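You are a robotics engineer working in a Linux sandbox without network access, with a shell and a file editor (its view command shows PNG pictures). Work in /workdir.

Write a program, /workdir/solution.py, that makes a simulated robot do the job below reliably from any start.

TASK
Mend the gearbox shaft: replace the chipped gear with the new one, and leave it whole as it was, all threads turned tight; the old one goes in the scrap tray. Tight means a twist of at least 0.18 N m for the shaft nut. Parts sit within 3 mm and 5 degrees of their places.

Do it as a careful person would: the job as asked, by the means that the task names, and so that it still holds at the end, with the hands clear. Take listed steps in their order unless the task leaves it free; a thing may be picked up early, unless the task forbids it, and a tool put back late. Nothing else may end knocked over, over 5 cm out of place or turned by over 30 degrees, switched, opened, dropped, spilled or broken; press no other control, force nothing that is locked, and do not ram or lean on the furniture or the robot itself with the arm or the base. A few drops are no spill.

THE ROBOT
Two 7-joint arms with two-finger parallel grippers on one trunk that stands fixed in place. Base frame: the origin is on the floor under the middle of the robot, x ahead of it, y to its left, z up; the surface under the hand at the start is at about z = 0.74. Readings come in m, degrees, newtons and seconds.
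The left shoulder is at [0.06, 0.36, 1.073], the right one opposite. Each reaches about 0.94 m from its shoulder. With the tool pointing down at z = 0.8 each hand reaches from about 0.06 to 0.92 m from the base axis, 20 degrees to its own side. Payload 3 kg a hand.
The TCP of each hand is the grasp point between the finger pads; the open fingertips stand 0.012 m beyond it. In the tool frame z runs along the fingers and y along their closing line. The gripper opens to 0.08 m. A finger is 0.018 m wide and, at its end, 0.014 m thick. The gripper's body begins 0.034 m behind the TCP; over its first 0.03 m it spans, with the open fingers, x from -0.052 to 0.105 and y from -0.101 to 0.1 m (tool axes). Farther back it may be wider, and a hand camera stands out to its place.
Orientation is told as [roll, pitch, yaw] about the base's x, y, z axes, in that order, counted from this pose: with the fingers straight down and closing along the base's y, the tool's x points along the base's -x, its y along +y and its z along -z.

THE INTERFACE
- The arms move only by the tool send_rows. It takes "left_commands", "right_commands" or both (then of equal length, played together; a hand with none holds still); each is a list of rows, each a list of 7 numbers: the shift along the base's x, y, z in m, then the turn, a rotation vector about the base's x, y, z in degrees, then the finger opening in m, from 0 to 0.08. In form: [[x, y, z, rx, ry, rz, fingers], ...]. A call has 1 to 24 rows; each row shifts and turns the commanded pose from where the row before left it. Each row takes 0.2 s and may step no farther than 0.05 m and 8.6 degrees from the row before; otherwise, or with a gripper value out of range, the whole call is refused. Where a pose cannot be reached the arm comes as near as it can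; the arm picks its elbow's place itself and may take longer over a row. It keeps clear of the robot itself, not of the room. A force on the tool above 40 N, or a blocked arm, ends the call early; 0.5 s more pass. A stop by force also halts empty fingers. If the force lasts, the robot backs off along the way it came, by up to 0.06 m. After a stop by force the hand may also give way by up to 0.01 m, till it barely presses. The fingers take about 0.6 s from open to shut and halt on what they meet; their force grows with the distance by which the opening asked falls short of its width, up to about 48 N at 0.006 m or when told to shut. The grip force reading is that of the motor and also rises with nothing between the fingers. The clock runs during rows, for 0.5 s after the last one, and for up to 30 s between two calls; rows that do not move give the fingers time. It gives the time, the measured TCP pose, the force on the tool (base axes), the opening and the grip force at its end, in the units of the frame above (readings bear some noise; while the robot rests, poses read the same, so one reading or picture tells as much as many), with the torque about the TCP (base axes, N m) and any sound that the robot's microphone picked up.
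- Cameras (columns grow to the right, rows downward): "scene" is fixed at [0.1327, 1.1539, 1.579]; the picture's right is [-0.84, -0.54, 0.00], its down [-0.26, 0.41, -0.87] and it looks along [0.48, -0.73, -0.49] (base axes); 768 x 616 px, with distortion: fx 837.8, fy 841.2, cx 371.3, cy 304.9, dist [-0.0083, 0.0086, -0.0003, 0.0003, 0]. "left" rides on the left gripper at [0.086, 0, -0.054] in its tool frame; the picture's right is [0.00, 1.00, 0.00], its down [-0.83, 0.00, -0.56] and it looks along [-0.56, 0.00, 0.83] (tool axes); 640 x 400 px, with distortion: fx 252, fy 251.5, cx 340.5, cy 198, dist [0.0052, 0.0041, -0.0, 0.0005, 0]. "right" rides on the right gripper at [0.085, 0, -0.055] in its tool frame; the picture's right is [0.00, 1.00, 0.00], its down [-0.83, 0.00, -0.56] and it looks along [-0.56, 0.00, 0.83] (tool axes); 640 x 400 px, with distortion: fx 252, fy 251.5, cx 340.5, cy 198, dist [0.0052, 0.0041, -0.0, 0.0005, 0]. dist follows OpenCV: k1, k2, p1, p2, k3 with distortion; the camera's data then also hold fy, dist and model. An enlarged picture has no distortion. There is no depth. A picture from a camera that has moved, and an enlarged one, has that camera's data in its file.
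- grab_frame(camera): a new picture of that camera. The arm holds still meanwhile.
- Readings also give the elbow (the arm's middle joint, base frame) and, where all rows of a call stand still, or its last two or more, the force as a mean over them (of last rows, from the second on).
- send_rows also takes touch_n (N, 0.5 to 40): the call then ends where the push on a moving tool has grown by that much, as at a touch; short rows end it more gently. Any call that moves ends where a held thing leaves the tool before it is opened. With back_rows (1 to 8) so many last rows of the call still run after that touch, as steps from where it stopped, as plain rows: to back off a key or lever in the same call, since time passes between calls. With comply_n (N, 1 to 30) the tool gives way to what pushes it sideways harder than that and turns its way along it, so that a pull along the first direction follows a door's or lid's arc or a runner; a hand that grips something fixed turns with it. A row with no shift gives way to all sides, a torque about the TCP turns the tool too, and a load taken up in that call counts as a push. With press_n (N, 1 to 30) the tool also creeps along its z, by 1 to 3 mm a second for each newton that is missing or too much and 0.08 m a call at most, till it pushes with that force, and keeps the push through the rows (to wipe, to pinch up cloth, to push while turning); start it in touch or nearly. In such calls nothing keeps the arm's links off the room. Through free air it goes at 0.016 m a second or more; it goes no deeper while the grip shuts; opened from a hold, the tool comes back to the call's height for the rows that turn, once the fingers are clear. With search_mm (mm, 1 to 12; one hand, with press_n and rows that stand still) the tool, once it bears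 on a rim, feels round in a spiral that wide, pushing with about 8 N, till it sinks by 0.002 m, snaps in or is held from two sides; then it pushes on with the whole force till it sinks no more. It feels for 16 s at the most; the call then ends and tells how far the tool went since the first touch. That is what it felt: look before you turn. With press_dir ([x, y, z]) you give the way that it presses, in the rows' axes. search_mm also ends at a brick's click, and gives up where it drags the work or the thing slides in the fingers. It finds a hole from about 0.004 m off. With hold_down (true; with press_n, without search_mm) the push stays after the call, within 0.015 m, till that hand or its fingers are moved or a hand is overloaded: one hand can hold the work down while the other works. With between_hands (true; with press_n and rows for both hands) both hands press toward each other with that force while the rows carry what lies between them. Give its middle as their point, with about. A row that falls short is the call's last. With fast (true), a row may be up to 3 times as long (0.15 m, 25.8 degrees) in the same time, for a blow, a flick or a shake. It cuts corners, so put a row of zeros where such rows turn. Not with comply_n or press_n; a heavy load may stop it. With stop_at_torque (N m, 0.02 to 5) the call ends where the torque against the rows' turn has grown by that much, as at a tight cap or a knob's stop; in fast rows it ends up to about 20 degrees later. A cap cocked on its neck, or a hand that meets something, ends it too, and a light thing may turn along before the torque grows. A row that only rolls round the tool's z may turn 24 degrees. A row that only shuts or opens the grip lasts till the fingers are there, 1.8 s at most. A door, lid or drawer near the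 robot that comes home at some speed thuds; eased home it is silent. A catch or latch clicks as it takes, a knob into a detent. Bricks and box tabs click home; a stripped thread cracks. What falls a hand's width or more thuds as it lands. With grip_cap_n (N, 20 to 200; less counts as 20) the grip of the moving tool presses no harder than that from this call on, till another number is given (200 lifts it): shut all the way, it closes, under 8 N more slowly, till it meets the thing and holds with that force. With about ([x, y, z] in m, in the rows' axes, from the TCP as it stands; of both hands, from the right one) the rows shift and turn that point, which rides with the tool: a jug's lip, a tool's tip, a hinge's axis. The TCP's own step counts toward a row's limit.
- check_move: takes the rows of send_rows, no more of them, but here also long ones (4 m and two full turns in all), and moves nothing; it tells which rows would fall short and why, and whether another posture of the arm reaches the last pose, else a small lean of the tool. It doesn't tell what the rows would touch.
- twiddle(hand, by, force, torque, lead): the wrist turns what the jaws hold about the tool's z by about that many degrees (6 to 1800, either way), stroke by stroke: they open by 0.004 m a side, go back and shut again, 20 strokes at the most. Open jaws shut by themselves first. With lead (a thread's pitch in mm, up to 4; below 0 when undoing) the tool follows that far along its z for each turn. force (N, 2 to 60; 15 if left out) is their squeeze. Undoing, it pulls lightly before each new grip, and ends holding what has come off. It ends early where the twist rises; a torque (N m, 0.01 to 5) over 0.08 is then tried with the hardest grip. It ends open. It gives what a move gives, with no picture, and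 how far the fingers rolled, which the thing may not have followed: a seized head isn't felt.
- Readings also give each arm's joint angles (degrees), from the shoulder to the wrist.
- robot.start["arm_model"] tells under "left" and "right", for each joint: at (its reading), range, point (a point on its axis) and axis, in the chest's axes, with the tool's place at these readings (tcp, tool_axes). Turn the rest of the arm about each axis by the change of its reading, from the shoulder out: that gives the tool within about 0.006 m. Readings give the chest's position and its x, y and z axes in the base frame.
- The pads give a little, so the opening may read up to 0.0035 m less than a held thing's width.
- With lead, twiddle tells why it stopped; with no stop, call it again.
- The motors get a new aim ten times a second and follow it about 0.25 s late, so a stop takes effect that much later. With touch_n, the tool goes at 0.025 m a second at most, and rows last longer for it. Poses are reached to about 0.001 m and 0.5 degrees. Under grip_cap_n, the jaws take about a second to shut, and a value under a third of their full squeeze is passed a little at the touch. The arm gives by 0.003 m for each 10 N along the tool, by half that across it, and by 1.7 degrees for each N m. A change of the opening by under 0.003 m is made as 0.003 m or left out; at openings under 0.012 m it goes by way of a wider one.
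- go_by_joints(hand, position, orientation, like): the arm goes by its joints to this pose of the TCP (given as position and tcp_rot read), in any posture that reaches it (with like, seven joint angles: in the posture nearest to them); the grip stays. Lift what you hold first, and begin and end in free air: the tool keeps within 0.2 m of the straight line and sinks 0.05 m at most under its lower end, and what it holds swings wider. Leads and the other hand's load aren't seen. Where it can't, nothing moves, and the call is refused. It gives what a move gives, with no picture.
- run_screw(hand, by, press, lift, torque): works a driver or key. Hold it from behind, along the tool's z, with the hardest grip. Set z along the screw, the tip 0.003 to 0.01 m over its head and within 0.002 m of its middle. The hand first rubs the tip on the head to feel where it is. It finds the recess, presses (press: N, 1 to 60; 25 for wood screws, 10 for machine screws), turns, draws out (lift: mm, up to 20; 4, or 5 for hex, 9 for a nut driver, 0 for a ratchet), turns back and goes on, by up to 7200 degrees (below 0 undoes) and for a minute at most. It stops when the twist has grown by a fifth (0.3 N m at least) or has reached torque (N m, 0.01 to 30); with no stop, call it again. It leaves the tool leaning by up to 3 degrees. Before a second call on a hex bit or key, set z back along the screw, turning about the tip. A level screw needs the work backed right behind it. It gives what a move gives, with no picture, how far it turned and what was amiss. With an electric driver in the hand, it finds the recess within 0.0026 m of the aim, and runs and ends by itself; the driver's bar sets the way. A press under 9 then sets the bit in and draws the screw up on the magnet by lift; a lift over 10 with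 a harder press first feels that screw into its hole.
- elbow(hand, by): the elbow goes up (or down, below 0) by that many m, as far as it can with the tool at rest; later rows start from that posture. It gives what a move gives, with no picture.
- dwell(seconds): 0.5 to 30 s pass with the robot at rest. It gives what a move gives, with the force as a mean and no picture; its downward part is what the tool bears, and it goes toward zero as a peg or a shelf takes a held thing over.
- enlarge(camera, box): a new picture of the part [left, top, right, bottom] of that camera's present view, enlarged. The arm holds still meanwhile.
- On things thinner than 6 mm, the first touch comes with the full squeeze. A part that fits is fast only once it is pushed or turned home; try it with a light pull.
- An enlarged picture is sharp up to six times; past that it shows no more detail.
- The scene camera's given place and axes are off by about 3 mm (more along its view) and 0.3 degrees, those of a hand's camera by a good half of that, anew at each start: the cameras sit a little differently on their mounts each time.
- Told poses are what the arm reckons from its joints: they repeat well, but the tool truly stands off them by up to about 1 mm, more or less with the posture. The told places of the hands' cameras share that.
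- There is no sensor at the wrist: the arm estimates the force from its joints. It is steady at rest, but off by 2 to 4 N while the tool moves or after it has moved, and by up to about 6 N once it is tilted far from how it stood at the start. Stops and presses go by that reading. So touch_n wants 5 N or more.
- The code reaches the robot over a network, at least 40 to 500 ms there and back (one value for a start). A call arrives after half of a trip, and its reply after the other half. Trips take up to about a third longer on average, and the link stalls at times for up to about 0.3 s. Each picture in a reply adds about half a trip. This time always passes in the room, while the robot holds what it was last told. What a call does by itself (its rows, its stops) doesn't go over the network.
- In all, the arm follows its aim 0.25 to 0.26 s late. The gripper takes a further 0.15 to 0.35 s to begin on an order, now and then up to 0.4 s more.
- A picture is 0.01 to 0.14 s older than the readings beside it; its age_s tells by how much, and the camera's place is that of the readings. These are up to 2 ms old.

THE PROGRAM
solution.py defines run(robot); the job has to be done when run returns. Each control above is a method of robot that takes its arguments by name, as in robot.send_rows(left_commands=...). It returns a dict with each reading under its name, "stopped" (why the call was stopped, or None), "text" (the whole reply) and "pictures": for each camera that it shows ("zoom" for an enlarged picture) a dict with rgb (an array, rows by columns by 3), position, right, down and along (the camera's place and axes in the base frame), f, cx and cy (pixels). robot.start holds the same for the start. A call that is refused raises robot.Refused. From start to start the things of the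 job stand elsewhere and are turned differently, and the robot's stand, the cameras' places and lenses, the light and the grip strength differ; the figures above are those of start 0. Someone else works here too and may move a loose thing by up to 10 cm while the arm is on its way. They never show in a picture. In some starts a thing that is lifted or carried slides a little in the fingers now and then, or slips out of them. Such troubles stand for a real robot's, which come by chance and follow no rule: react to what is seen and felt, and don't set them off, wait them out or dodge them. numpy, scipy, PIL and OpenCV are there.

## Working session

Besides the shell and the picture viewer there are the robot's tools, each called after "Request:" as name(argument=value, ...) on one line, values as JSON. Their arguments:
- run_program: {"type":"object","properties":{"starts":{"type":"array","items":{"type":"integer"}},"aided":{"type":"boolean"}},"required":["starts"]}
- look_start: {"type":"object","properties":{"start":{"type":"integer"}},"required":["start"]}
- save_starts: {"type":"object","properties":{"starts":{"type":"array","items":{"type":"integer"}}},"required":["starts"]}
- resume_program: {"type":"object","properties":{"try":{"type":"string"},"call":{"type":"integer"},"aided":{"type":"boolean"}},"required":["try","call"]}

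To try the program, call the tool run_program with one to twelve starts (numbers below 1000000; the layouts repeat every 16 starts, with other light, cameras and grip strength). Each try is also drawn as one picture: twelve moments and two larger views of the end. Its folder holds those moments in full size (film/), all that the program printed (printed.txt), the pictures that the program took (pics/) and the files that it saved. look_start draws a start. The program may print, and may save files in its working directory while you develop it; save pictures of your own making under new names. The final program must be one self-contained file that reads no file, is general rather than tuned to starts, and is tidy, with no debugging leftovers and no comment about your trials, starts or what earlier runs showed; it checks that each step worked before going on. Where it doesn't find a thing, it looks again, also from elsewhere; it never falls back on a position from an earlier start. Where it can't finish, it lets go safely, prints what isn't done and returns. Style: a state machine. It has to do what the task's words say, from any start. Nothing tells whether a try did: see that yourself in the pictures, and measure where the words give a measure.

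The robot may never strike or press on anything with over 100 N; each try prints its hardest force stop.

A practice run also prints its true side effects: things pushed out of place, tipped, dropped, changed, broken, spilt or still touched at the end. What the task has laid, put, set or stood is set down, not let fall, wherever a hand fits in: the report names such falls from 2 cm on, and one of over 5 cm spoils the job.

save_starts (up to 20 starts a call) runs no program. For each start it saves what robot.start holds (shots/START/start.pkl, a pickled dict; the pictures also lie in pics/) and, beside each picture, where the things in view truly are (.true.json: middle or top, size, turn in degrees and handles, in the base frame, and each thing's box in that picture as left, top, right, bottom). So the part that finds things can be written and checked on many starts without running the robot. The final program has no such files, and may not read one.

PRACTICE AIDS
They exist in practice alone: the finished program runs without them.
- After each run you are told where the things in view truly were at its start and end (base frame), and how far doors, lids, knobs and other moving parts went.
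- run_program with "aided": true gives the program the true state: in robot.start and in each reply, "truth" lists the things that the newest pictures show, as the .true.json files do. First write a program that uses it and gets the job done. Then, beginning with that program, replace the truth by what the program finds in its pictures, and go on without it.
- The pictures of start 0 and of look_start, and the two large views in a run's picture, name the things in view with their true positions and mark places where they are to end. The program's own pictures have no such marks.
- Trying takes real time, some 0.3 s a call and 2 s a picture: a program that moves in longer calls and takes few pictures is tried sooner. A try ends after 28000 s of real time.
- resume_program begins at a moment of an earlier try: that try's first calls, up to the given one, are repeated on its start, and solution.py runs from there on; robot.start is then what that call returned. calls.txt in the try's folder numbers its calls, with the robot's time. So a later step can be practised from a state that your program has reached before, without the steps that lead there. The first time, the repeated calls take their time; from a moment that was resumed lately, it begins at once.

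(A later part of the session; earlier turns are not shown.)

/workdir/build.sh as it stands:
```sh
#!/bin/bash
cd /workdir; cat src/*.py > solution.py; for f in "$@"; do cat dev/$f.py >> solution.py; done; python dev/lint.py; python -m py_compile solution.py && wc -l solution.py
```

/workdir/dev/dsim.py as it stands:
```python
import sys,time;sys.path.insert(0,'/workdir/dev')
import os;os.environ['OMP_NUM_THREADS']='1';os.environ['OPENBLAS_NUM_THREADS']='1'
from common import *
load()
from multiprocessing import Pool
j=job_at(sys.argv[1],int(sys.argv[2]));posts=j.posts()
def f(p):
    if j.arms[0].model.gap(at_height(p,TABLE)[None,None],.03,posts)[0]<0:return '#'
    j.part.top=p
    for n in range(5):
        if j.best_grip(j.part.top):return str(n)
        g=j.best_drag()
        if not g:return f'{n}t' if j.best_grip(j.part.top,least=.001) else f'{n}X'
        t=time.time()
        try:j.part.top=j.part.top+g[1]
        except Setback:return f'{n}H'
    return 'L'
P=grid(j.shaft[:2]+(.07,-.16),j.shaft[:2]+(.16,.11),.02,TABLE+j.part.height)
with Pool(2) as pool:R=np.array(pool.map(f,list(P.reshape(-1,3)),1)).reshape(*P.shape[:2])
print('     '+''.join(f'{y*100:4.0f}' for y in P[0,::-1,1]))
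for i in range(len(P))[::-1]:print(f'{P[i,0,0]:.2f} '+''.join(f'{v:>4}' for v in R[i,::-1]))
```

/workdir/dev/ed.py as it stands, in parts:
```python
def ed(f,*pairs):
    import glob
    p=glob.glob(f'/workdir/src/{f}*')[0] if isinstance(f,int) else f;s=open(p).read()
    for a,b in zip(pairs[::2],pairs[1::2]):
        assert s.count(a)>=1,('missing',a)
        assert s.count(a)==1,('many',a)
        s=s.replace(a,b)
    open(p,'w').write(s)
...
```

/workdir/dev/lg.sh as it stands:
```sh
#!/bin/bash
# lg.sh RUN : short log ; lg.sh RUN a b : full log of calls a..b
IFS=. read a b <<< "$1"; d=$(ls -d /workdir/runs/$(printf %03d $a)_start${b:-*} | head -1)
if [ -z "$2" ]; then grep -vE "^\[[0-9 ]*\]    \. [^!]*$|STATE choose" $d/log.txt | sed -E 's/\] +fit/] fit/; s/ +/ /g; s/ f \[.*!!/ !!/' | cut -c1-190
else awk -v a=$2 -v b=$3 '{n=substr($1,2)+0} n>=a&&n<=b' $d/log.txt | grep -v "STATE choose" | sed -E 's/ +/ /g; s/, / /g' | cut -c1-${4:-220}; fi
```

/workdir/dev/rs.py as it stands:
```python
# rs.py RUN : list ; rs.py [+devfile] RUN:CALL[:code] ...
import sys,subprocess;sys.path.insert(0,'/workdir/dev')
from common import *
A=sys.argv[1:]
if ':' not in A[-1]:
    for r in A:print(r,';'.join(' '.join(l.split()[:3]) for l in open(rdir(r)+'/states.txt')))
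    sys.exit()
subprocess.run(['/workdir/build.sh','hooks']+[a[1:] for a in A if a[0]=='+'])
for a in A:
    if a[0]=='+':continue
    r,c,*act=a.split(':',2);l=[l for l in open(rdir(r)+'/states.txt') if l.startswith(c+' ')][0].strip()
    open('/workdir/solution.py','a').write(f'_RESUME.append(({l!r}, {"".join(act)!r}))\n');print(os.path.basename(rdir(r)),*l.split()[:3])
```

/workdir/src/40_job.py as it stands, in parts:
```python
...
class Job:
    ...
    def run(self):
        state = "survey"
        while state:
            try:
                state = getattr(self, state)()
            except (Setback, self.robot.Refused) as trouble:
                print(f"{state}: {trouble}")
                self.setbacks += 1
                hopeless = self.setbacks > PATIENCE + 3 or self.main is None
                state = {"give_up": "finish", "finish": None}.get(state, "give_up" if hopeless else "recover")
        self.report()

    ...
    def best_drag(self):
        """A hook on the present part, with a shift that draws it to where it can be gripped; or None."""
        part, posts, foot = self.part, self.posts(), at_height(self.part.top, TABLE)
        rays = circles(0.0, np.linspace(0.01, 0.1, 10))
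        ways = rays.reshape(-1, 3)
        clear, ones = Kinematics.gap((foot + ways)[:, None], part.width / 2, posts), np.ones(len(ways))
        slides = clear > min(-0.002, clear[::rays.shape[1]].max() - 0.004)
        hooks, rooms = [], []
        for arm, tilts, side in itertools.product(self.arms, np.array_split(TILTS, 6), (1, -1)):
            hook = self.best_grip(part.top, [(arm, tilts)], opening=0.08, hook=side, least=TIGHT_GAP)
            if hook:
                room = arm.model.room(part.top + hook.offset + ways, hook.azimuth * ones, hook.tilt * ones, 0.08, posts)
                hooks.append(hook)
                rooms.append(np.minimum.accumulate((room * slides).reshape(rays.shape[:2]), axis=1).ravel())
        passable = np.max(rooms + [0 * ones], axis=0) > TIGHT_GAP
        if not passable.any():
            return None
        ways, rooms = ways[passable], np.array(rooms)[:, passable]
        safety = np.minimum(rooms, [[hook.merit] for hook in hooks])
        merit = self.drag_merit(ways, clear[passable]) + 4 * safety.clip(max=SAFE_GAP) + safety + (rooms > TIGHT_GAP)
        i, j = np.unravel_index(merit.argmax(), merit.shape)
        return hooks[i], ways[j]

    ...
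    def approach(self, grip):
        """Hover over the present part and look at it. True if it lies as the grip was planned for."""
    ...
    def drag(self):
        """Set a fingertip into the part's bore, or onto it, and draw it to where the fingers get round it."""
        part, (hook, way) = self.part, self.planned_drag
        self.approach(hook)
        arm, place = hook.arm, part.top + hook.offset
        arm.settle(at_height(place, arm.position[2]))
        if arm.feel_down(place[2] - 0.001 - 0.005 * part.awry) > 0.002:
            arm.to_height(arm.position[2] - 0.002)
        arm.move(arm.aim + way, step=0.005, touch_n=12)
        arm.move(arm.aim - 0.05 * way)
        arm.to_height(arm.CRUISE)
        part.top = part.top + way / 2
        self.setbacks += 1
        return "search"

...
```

```bash
cd /workdir && sed -i 's/+ 4 \* safety.clip(max=SAFE_GAP)/+ 9 * safety.clip(max=SAFE_GAP)/' src/40_job.py; time python dev/dsim.py 40.42019 175; time python dev/dsim.py 40.42025 150
```

```text
       27  25  23  21  19  17  15  13  11   9   7   5   3   1
0.92    #   #   1   1  0X  0X  0X  0X  0X  0X  0X  0X  0X  0X
0.90    #   #   1   1   1   1  0X   1   1   1   0   1   1   2
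0.88    #   0   1   1   1   1   1   1   1   1   0   0   0   0
0.86    0   0   0   1   1   1   2   1   1   0   0   0   0   0
0.84    0   #   #   #   #   #   #   #   #   0   0   0   0   0
        7   5   3   1  -1  -3  -5  -7  -9 -11 -13 -15 -17 -19
0.92    #  0X  0X  0X  0X  0X  0X   1   1   1   0   0   0   0
0.90    #  0X  0X  0X  0X  0X   1   1   1   0   0   0   0   0
0.88    #  0X  0X  0X  0X   1   1   1   0   0   0   0   0   0
0.86    #  0X  0X  0X  0X   1   1   1   0   0   0   0   0   0
0.84    #   L   #   #   #   #   #   #   #   #   0   0   0   #
real	1m53.979s
user	3m43.730s
sys	0m0.123s

real	1m36.025s
user	3m10.350s
sys	0m0.069s
```

```bash
cd /workdir && cat > /tmp/e.py <<'E'
import sys;sys.path.insert(0,'/workdir/dev')
from ed import *
ed(40,'''        self.approach(hook)
''','''        self.setbacks += 1
        if not self.approach(hook):
            return "choose"
''','''        part.top = part.top + way / 2
        self.setbacks += 1
''','''        part.top = part.top + way / 2
''')
E
python /tmp/e.py; sed -n '/def drag(/,/def lay_flat/p' src/40_job.py; python dev/rs.py 40.42013 | cut -c1-400; python dev/rs.py '40.42019:175:stop_at("fetch","spacer")' '40.42013:77:stop_at("pull_off")'
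```

```text
    def drag(self):
        """Set a fingertip into the part's bore, or onto it, and draw it to where the fingers get round it."""
        part, (hook, way) = self.part, self.planned_drag
        self.setbacks += 1
        if not self.approach(hook):
            return "choose"
        arm, place = hook.arm, part.top + hook.offset
        arm.settle(at_height(place, arm.position[2]))
        if arm.feel_down(place[2] - 0.001 - 0.005 * part.awry) > 0.002:
            arm.to_height(arm.position[2] - 0.002)
        arm.move(arm.aim + way, step=0.005, touch_n=12)
        arm.move(arm.aim - 0.05 * way)
        arm.to_height(arm.CRUISE)
        part.top = part.top + way / 2
        return "search"

    def lay_flat(self):
40.42013 15 sight -;24 search new_gear;27 unscrew shaft_nut;77 recover shaft_nut;81 search shaft_nut;86 unscrew shaft_nut;94 recover shaft_nut;96 search shaft_nut;100 unscrew shaft_nut;110 park shaft_nut;117 pull_off ball_bearing;125 park ball_bearing;130 pull_off synchro_hub;137 recover synchro_hub;141 search synchro_hub;145 pull_off synchro_hub;150 park synchro_hub;155 pull_off small_gear;160 pa
1537 solution.py
040_start42019 175 fetch new_gear
040_start42013 77 recover shaft_nut
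```

Request:
resume_program(try="040_start42019", call=175)

```text
start 42019: the program ran to its end; ended at 486 s after 53 calls; force stops 0; side effects: none; picture: runs/041_start42019/film.png
truly, at the start (base frame, m): large gear middle [0.77, 0.17, 0.778], turned -90.0 degrees; synchro hub middle [0.77, 0.17, 0.795], turned -90.0 degrees; brass synchro ring middle [0.77, 0.17, 0.805], turned -90.0 degrees; new gear middle [0.875, 0.119, 0.751], turned -6.0 degrees; black spacer middle [0.77, 0.17, 0.831], turned -90.0 degrees; small gear middle [0.77, 0.17, 0.849], turned -90.0 degrees; synchro hub middle [0.77, 0.17, 0.866], turned -90.0 degrees; ball bearing middle [0.77, 0.17, 0.88], turned -90.0 degrees; shaft nut middle [0.77, 0.17, 0.895], turned -90.0 degrees; chipped gear middle [0.77, 0.17, 0.813], turned -90.0 degrees; scrap tray top [0.82, -0.13, 0.744], turned -90.0 degrees; scrap tray middle [0.82, -0.13, 0.755], turned -90.0 degrees
truly, at the end (base frame, m): large gear middle [0.77, 0.17, 0.778], turned -90.0 degrees; synchro hub middle [0.77, 0.17, 0.795], turned -90.0 degrees; brass synchro ring middle [0.77, 0.17, 0.805], turned -90.0 degrees; new gear middle [0.77, 0.17, 0.813], turned 0.0 degrees; black spacer middle [0.621, 0.175, 0.747], turned -93.0 degrees; small gear middle [0.665, 0.281, 0.751], turned -82.0 degrees; brass synchro ring middle [0.665, 0.281, 0.758], turned -82.0 degrees; synchro hub middle [0.755, 0.49, 0.749], turned -65.0 degrees; ball bearing middle [0.679, 0.385, 0.747], turned -67.0 degrees; shaft nut middle [0.83, 0.415, 0.746], turned 70.0 degrees; chipped gear middle [0.82, -0.129, 0.755], turned -144.0 degrees; scrap tray top [0.82, -0.13, 0.744], turned -90.0 degrees; scrap tray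 middle [0.82, -0.13, 0.755], turned -90.0 degrees; top left locker door middle [0.804, -0.651, 1.357], turned to 0.0 degrees (shut 0.0, open 105.0); leaflet middle [1.021, 0.469, 0.873], turned -99.0 degrees
truly, parts that move: top left locker door turns from 0 (shut) to 105 (open) degrees: 0 at the start, 0 to 0 on the way, 0 at the end
Not done: the shaft nut is not in its place; the ball bearing is not in its place; the synchro hub is not in its place; the small gear is not in its place; the spacer is not in its place; the nut has not been tightened
calls 228 sim 485 real 123
```

Request:
resume_program(try="040_start42013", call=77)

```text
start 42013: the program ran to its end; ended at 194 s after 24 calls; force stops 0; side effects: none; picture: runs/042_start42013/film.png
truly, at the start (base frame, m): large gear middle [0.77, 0.17, 0.778], turned -90.0 degrees; synchro hub middle [0.77, 0.17, 0.795], turned -90.0 degrees; brass synchro ring middle [0.77, 0.17, 0.805], turned -90.0 degrees; new gear middle [0.864, 0.095, 0.751], turned 8.0 degrees; black spacer middle [0.77, 0.17, 0.831], turned -90.0 degrees; small gear middle [0.77, 0.17, 0.849], turned -90.0 degrees; synchro hub middle [0.77, 0.17, 0.866], turned -90.0 degrees; ball bearing middle [0.77, 0.17, 0.88], turned -90.0 degrees; shaft nut middle [0.77, 0.17, 0.895], turned -90.0 degrees; chipped gear middle [0.77, 0.17, 0.813], turned -90.0 degrees; scrap tray top [0.82, -0.13, 0.744], turned -90.0 degrees
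truly, at the end (base frame, m): large gear middle [0.77, 0.17, 0.778], turned -90.0 degrees; synchro hub middle [0.77, 0.17, 0.795], turned -90.0 degrees; brass synchro ring middle [0.77, 0.17, 0.805], turned -90.0 degrees; new gear middle [0.864, 0.095, 0.751], turned 8.0 degrees; black spacer middle [0.77, 0.17, 0.831], turned -90.0 degrees; small gear middle [0.77, 0.17, 0.849], turned -90.0 degrees; brass synchro ring middle [0.77, 0.17, 0.856], turned -90.0 degrees; synchro hub middle [0.77, 0.17, 0.866], turned -90.0 degrees; ball bearing middle [0.77, 0.17, 0.88], turned -90.0 degrees; shaft nut middle [0.726, 0.459, 0.746], turned -47.0 degrees; chipped gear middle [0.77, 0.17, 0.813], turned -90.0 degrees; scrap tray top [0.82, -0.13, 0.744], turned -90.0 degrees; leaflet middle [0.923, 0.467, 0.873], turned -78.0 degrees; top left locker door middle [0.804, -0.651, 1.357], turned to 0.0 degrees (shut 0.0, open 105.0)
truly, parts that move: top left locker door turns from 0 (shut) to 105 (open) degrees: 0 at the start, 0 to 0 on the way, 0 at the end
Not done: the shaft nut is not in its place; the new gear is not in its place; the chipped gear is not seen in the scrap tray; the nut has not been tightened
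calls 101 sim 194 real 38
```

```bash
cd /workdir && dev/lg.sh 41.42019 175 230 190 | awk '{k=$1" "$3" "$4; if(k!=p)print; p=k}'
```

```text
[175 0] STATE fetch new gear
[175 0] STATE drag new gear
[176 380] . l 5 d [ 44.3 99.2 -120. ] 25.0 p [0.8522 0.2393 0.9396] f [-0.1 1.3 0.0] tz -0.14 o 0.08 0.1 q [ 4 48 8 69 -17 50 -143]
[177 382] . l 6 d [ 0. 0. -129.] 0.0 p [0.8529 0.2389 0.8118] f [0.0 0.5 0.5] tz -0.09 o 0.08 0.1 q [ 5 60 7 67 -19 41 -141]
[178 382] fit #1 new gear [0.8665 0.1928 0.7624] moved [ 0.3 -1.2 0.1] yaw 11.2 lean 0.0 sup 0.64/0.55 
[179 384] . l 1 d [-0.1 -1.1 0. ] 0.0 p [0.8522 0.2376 0.8108] f [-1.0 -0.2 0.7] tz -0.14 o 0.08 0.2 q [ 5 60 7 67 -19 41 -141]
[180 388] . l 14 d [ 0. 0. -41.8] 0.0 p [0.8526 0.2377 0.7723] f [-0.6 0.2 1.1] tz 0.01 o 0.08 0.1 q [ 5 65 7 65 -20 39 -140] !! stopped in row 14 (left hand): the force on the tool changed 
[181 389] . l 1 d [ 0. -0. -2.] 0.0 p [0.8526 0.2376 0.7723] f [0.4 -0.2 2.8] tz 0.05 o 0.08 0.0 q [ 5 65 7 65 -20 38 -140]
[182 391] . l 21 d [-34.2 94. 0. ] 0.0 p [0.8495 0.2482 0.7726] f [-1.7 -0.4 2.9] tz -0.12 o 0.08 0.0 q [ 4 64 7 67 -20 38 -141] !! stopped in row 5 (left hand): the force on the tool change
[183 392] . l 1 d [ 1.7 -4.7 0. ] 0.0 p [0.8512 0.2456 0.7725] f [-1.0 2.3 5.4] tz 0.08 o 0.0798 0.0 q [ 4 64 7 66 -20 38 -140]
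[184 394] . l 5 d [ 0. 0. 167.4] 0.0 p [0.8508 0.2447 0.9375] f [0.7 1.6 -1.9] tz -0.09 o 0.08 0.0 q [ 2 48 10 70 -18 50 -143]
[184 394] STATE search new gear
[185 395] . l 4 d [-41.5 2.3 120. ] -17.0 p [0.8095 0.2465 1.0569] f [-0.8 0.3 1.0] tz 0.17 o 0.08 0.0 q [ -3 25 13 98 -24 25 -152]
[186 396] . l 1 d [ 0.3 -0.7 3.1] 0.0 p [0.8099 0.2455 1.0614] f [0.3 1.6 0.5] tz -0.05 o 0.08 0.1 q [ -3 25 14 98 -24 26 -152]
[187 396] fit #2 new gear [0.8647 0.2023 0.7643] moved [ 15.4 -37.5 -8. ] yaw 11.2 lean 0.0 sup 0.67/0.59 
[188 396] fit #3 new gear [0.8649 0.2015 0.7597] moved [ 0.1 -0.5 -2.6] yaw 11.2 lean 0.0 sup 0.93/0.91 
[188 396] STATE fetch new gear
[188 396] STATE drag new gear
[189 408] . l 4 d [ 41. 1. -120.] 18.0 p [0.8507 0.2468 0.9403] f [-0.3 0.9 -0.4] tz -0.01 o 0.08 0.1 q [ 2 48 11 70 -19 51 -142]
[190 410] . l 6 d [ 0. 0. -129.] 0.0 p [0.8508 0.2468 0.8113] f [0.6 0.6 1.3] tz -0.16 o 0.08 0.0 q [ 4 60 7 68 -20 40 -140]
[191 410] fit #4 new gear [0.8649 0.2006 0.762 ] moved [ 0.1 -1.2 -0.3] yaw 11.2 lean -0.0 sup 0.55/0.41 
[192 412] . l 1 d [-0. -1.5 0. ] 0.0 p [0.851 0.245 0.8116] f [0.1 0.6 0.0] tz 0.0 o 0.08 0.0 q [ 4 60 7 68 -20 40 -140]
[193 416] . l 14 d [ 0. 0. -41.3] 0.0 p [0.8516 0.2451 0.7727] f [-2.3 2.1 4.2] tz -0.06 o 0.0798 0.1 q [ 4 64 7 66 -20 38 -140]
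[194 417] . l 1 d [0. 0. 0.7] 0.0 p [0.8516 0.2451 0.7726] f [-2.4 2.1 4.2] tz -0.03 o 0.0798 0.0 q [ 4 64 7 66 -20 38 -140]
[195 420] . l 21 d [-34.2 94. 0. ] 0.0 p [0.8385 0.2855 0.7734] f [0.9 1.3 -0.7] tz 0.11 o 0.08 0.1 q [ 0 60 7 74 -21 34 -141] !! stopped in row 11 (left hand): the force on the tool changed
[196 421] . l 1 d [ 1.7 -4.7 0. ] 0.0 p [0.8401 0.2805 0.7739] f [-0.2 2.7 0.6] tz -0.19 o 0.0799 0.1 q [ 1 60 7 73 -21 34 -141]
[197 423] . l 5 d [ 0. 0. 166.6] 0.0 p [0.84 0.2801 0.9402] f [0.3 0.9 0.4] tz -0.04 o 0.08 0.1 q [ -2 44 11 77 -19 47 -144]
[197 423] STATE search new gear
[198 424] . l 4 d [-32.1 -27.7 120. ] -17.0 p [0.8082 0.2523 1.0602] f [0.8 1.4 2.2] tz 0.11 o 0.08 0.0 q [ -5 25 15 99 -25 25 -152]
[199 424] fit #5 new gear [0.8509 0.2395 0.7638] moved [ 3.2 -7.9 -8.5] yaw 3.2 lean 0.0 sup 0.71/0.70 
[200 424] fit #6 new gear [0.8509 0.2391 0.7596] moved [-0. -0.4 -2.7] yaw 4.8 lean 0.0 sup 0.95/0.95 
[200 424] STATE fetch new gear
[201 431] . l 4 d [ 41.3 -14.2 -120. ] 9.0 p [0.8492 0.2384 0.9408] f [0.1 -0.5 -0.4] tz -0.04 o 0.08 0.0 q [ 0 47 14 72 -20 48 -149]
[202 433] . l 6 d [ 0. 0. -139.5] 0.0 p [0.8496 0.2385 0.8015] f [0.5 1.6 0.9] tz -0.08 o 0.08 0.2 q [ 2 60 10 70 -21 37 -147]
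[203 433] fit #7 new gear [0.8509 0.2379 0.7622] moved [ 0.1 -1.3 -0.1] yaw 4.8 lean 0.0 sup 0.96/0.95 
[204 435] . l 1 d [ 0.1 -1.2 0. ] 0.0 p [0.8492 0.2369 0.8015] f [-0.6 1.4 -0.4] tz -0.07 o 0.08 0.1 q [ 2 60 10 70 -21 37 -147]
[205 438] . l 9 d [ 0. 0. -40.] 0.0 p [0.8495 0.2376 0.7622] f [0.5 0.3 -0.3] tz -0.07 o 0.08 0.1 q [ 3 65 10 67 -22 35 -147]
[206 439] . l 1 d [-0. 0.1 -1.7] 0.0 p [0.8496 0.2378 0.7599] f [0.5 1.2 1.5] tz -0.12 o 0.08 0.1 q [ 3 65 10 66 -22 35 -147]
[207 441] . l 1 d [0. 0. 0.] 0.0 p [0.8496 0.2378 0.76 ] f [1.2 0.9 1.4] tz -0.13 o 0.0593 43.5 q [ 3 65 10 66 -22 35 -147]
[208 446] . l 14 d [-126. -212.9 35. ] -3.0 p [0.7229 0.0239 0.795 ] f [-0.8 0.1 -2.7] tz -0.12 o 0.0593 43.8 q [ 20 51 9 87 -28 33 -124]
[209 446] fit #8 new gear [0.7244 0.0239 0.7977] moved [-0. -0.2 0.9] yaw 1.6 lean 0.0 sup 0.90/0.80 
[210 450] . l 11 d [ 0. 0. -41.9] 0.0 p [0.7241 0.0238 0.7598] f [0.4 1.0 -2.5] tz 0.03 o 0.0593 44.1 q [ 20 56 8 84 -29 30 -123] !! stopped in row 11 (left hand): the force on the tool chan
[211 451] . l 2 d [ 0. 0. -6.2] 0.0 p [0.7241 0.0243 0.7598] f [-0.1 0.3 0.4] tz -0.04 o 0.0593 43.7 q [ 20 56 8 84 -29 30 -123] !! stopped in row 2 (left hand): the force on the tool change
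[212 453] . l 2 d [0. 0. 0.] 0.0 p [0.7242 0.0242 0.7599] f [0.2 0.6 1.4] tz -0.06 o 0.08 0.1 q [ 20 56 8 84 -29 30 -123]
[213 455] . l 6 d [ 0. -0. 180.2] 0.0 p [0.7234 0.0247 0.9402] f [0.3 0.2 0.6] tz -0.11 o 0.08 0.0 q [ 16 37 15 89 -25 45 -129]
[213 455] STATE fetch new gear
[214 456] . l 4 d [-3.1 0.5 0. ] -5.0 p [0.7205 0.0245 0.9401] f [2.1 0.7 -0.3] tz 0.14 o 0.08 0.0 q [ 33 32 -8 102 -62 18 -94]
[215 458] . l 6 d [ 0. 0. -138.5] 0.0 p [0.7206 0.0249 0.8009] f [1.8 1.0 1.4] tz 0.26 o 0.08 0.0 q [ 40 50 -19 93 -74 9 -73]
[216 458] fit #9 new gear [0.7256 0.0242 0.7624] moved [ 0.6 -0.8 0.1] yaw 1.6 lean 0.0 sup 0.91/0.82 
[217 461] . l 1 d [ 0.6 -0.8 0. ] 0.0 p [0.7212 0.0236 0.8013] f [-0.6 0.7 1.1] tz 0.37 o 0.08 0.0 q [ 40 50 -18 93 -74 9 -74]
[218 463] . l 9 d [ 0. 0. -40.] 0.0 p [0.7206 0.0237 0.7616] f [2.0 0.2 1.4] tz 0.19 o 0.08 0.0 q [ 42 56 -21 89 -76 7 -68]
[219 464] . l 1 d [ 1. 0.3 -0.1] 0.0 p [0.7215 0.0246 0.7614] f [0.7 0.3 1.0] tz 0.07 o 0.08 0.0 q [ 41 56 -21 89 -76 7 -68]
[220 466] . l 1 d [0. 0. 0.] 0.0 p [0.7213 0.0245 0.7613] f [0.3 0.0 1.1] tz 0.14 o 0.0586 43.9 q [ 41 56 -21 89 -76 7 -68]
[220 466] STATE slide_on new gear
[221 469] . l 10 d [ 44.6 144.4 178.5] 17.0 p [0.7665 0.1683 0.9403] f [0.4 1.7 -3.0] tz 0.16 o 0.0586 44.0 q [ 27 32 -13 103 -58 20 -91]
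[222 470] . l 2 d [ 0. 0. -9.5] 0.0 p [0.7667 0.1688 0.9306] f [0.9 1.5 -2.3] tz 0.17 o 0.0586 43.9 q [ 27 33 -14 103 -59 19 -90]
[223 470] fit #10 new gear [0.7707 0.1699 0.9314] moved [ 0.2 -0.2 0. ] yaw 4.8 lean 0.0 sup 1.00/1.00 
[224 472] . l 1 d [-0.6 -0.2 0. ] 0.0 p [0.766 0.1685 0.9309] f [1.3 1.9 -0.8] tz 0.16 o 0.0586 43.8 q [ 27 33 -14 103 -59 19 -90]
[225 478] . l 24 d [ 0. 0. -70.5] 0.0 p [0.7658 0.1682 0.8607] f [0.2 2.1 -1.5] tz 0.18 o 0.0586 43.9 q [ 30 41 -18 100 -66 15 -80]
[226 481] . l 14 d [ 0. 0. -41.1] 0.0 p [0.7665 0.1681 0.8229] f [-0.2 1.8 3.7] tz 0.34 o 0.0585 42.9 q [ 31 46 -19 97 -68 13 -75]
[227 483] . l 2 d [0. 0. 4.] 0.0 p [0.7663 0.1681 0.8238] f [0.3 0.8 -0.7] tz 0.17 o 0.0795 0.0 q [ 31 46 -19 97 -68 13 -75]
[228 485] . l 8 d [ 0. 0. 117.1] 0.0 p [0.7657 0.1687 0.941 ] f [1.5 1.2 -0.5] tz 0.1 o 0.0795 0.1 q [ 26 32 -12 103 -59 21 -91]
```

```bash
cd /workdir && ./build.sh hooks
```

```text
1537 solution.py
```

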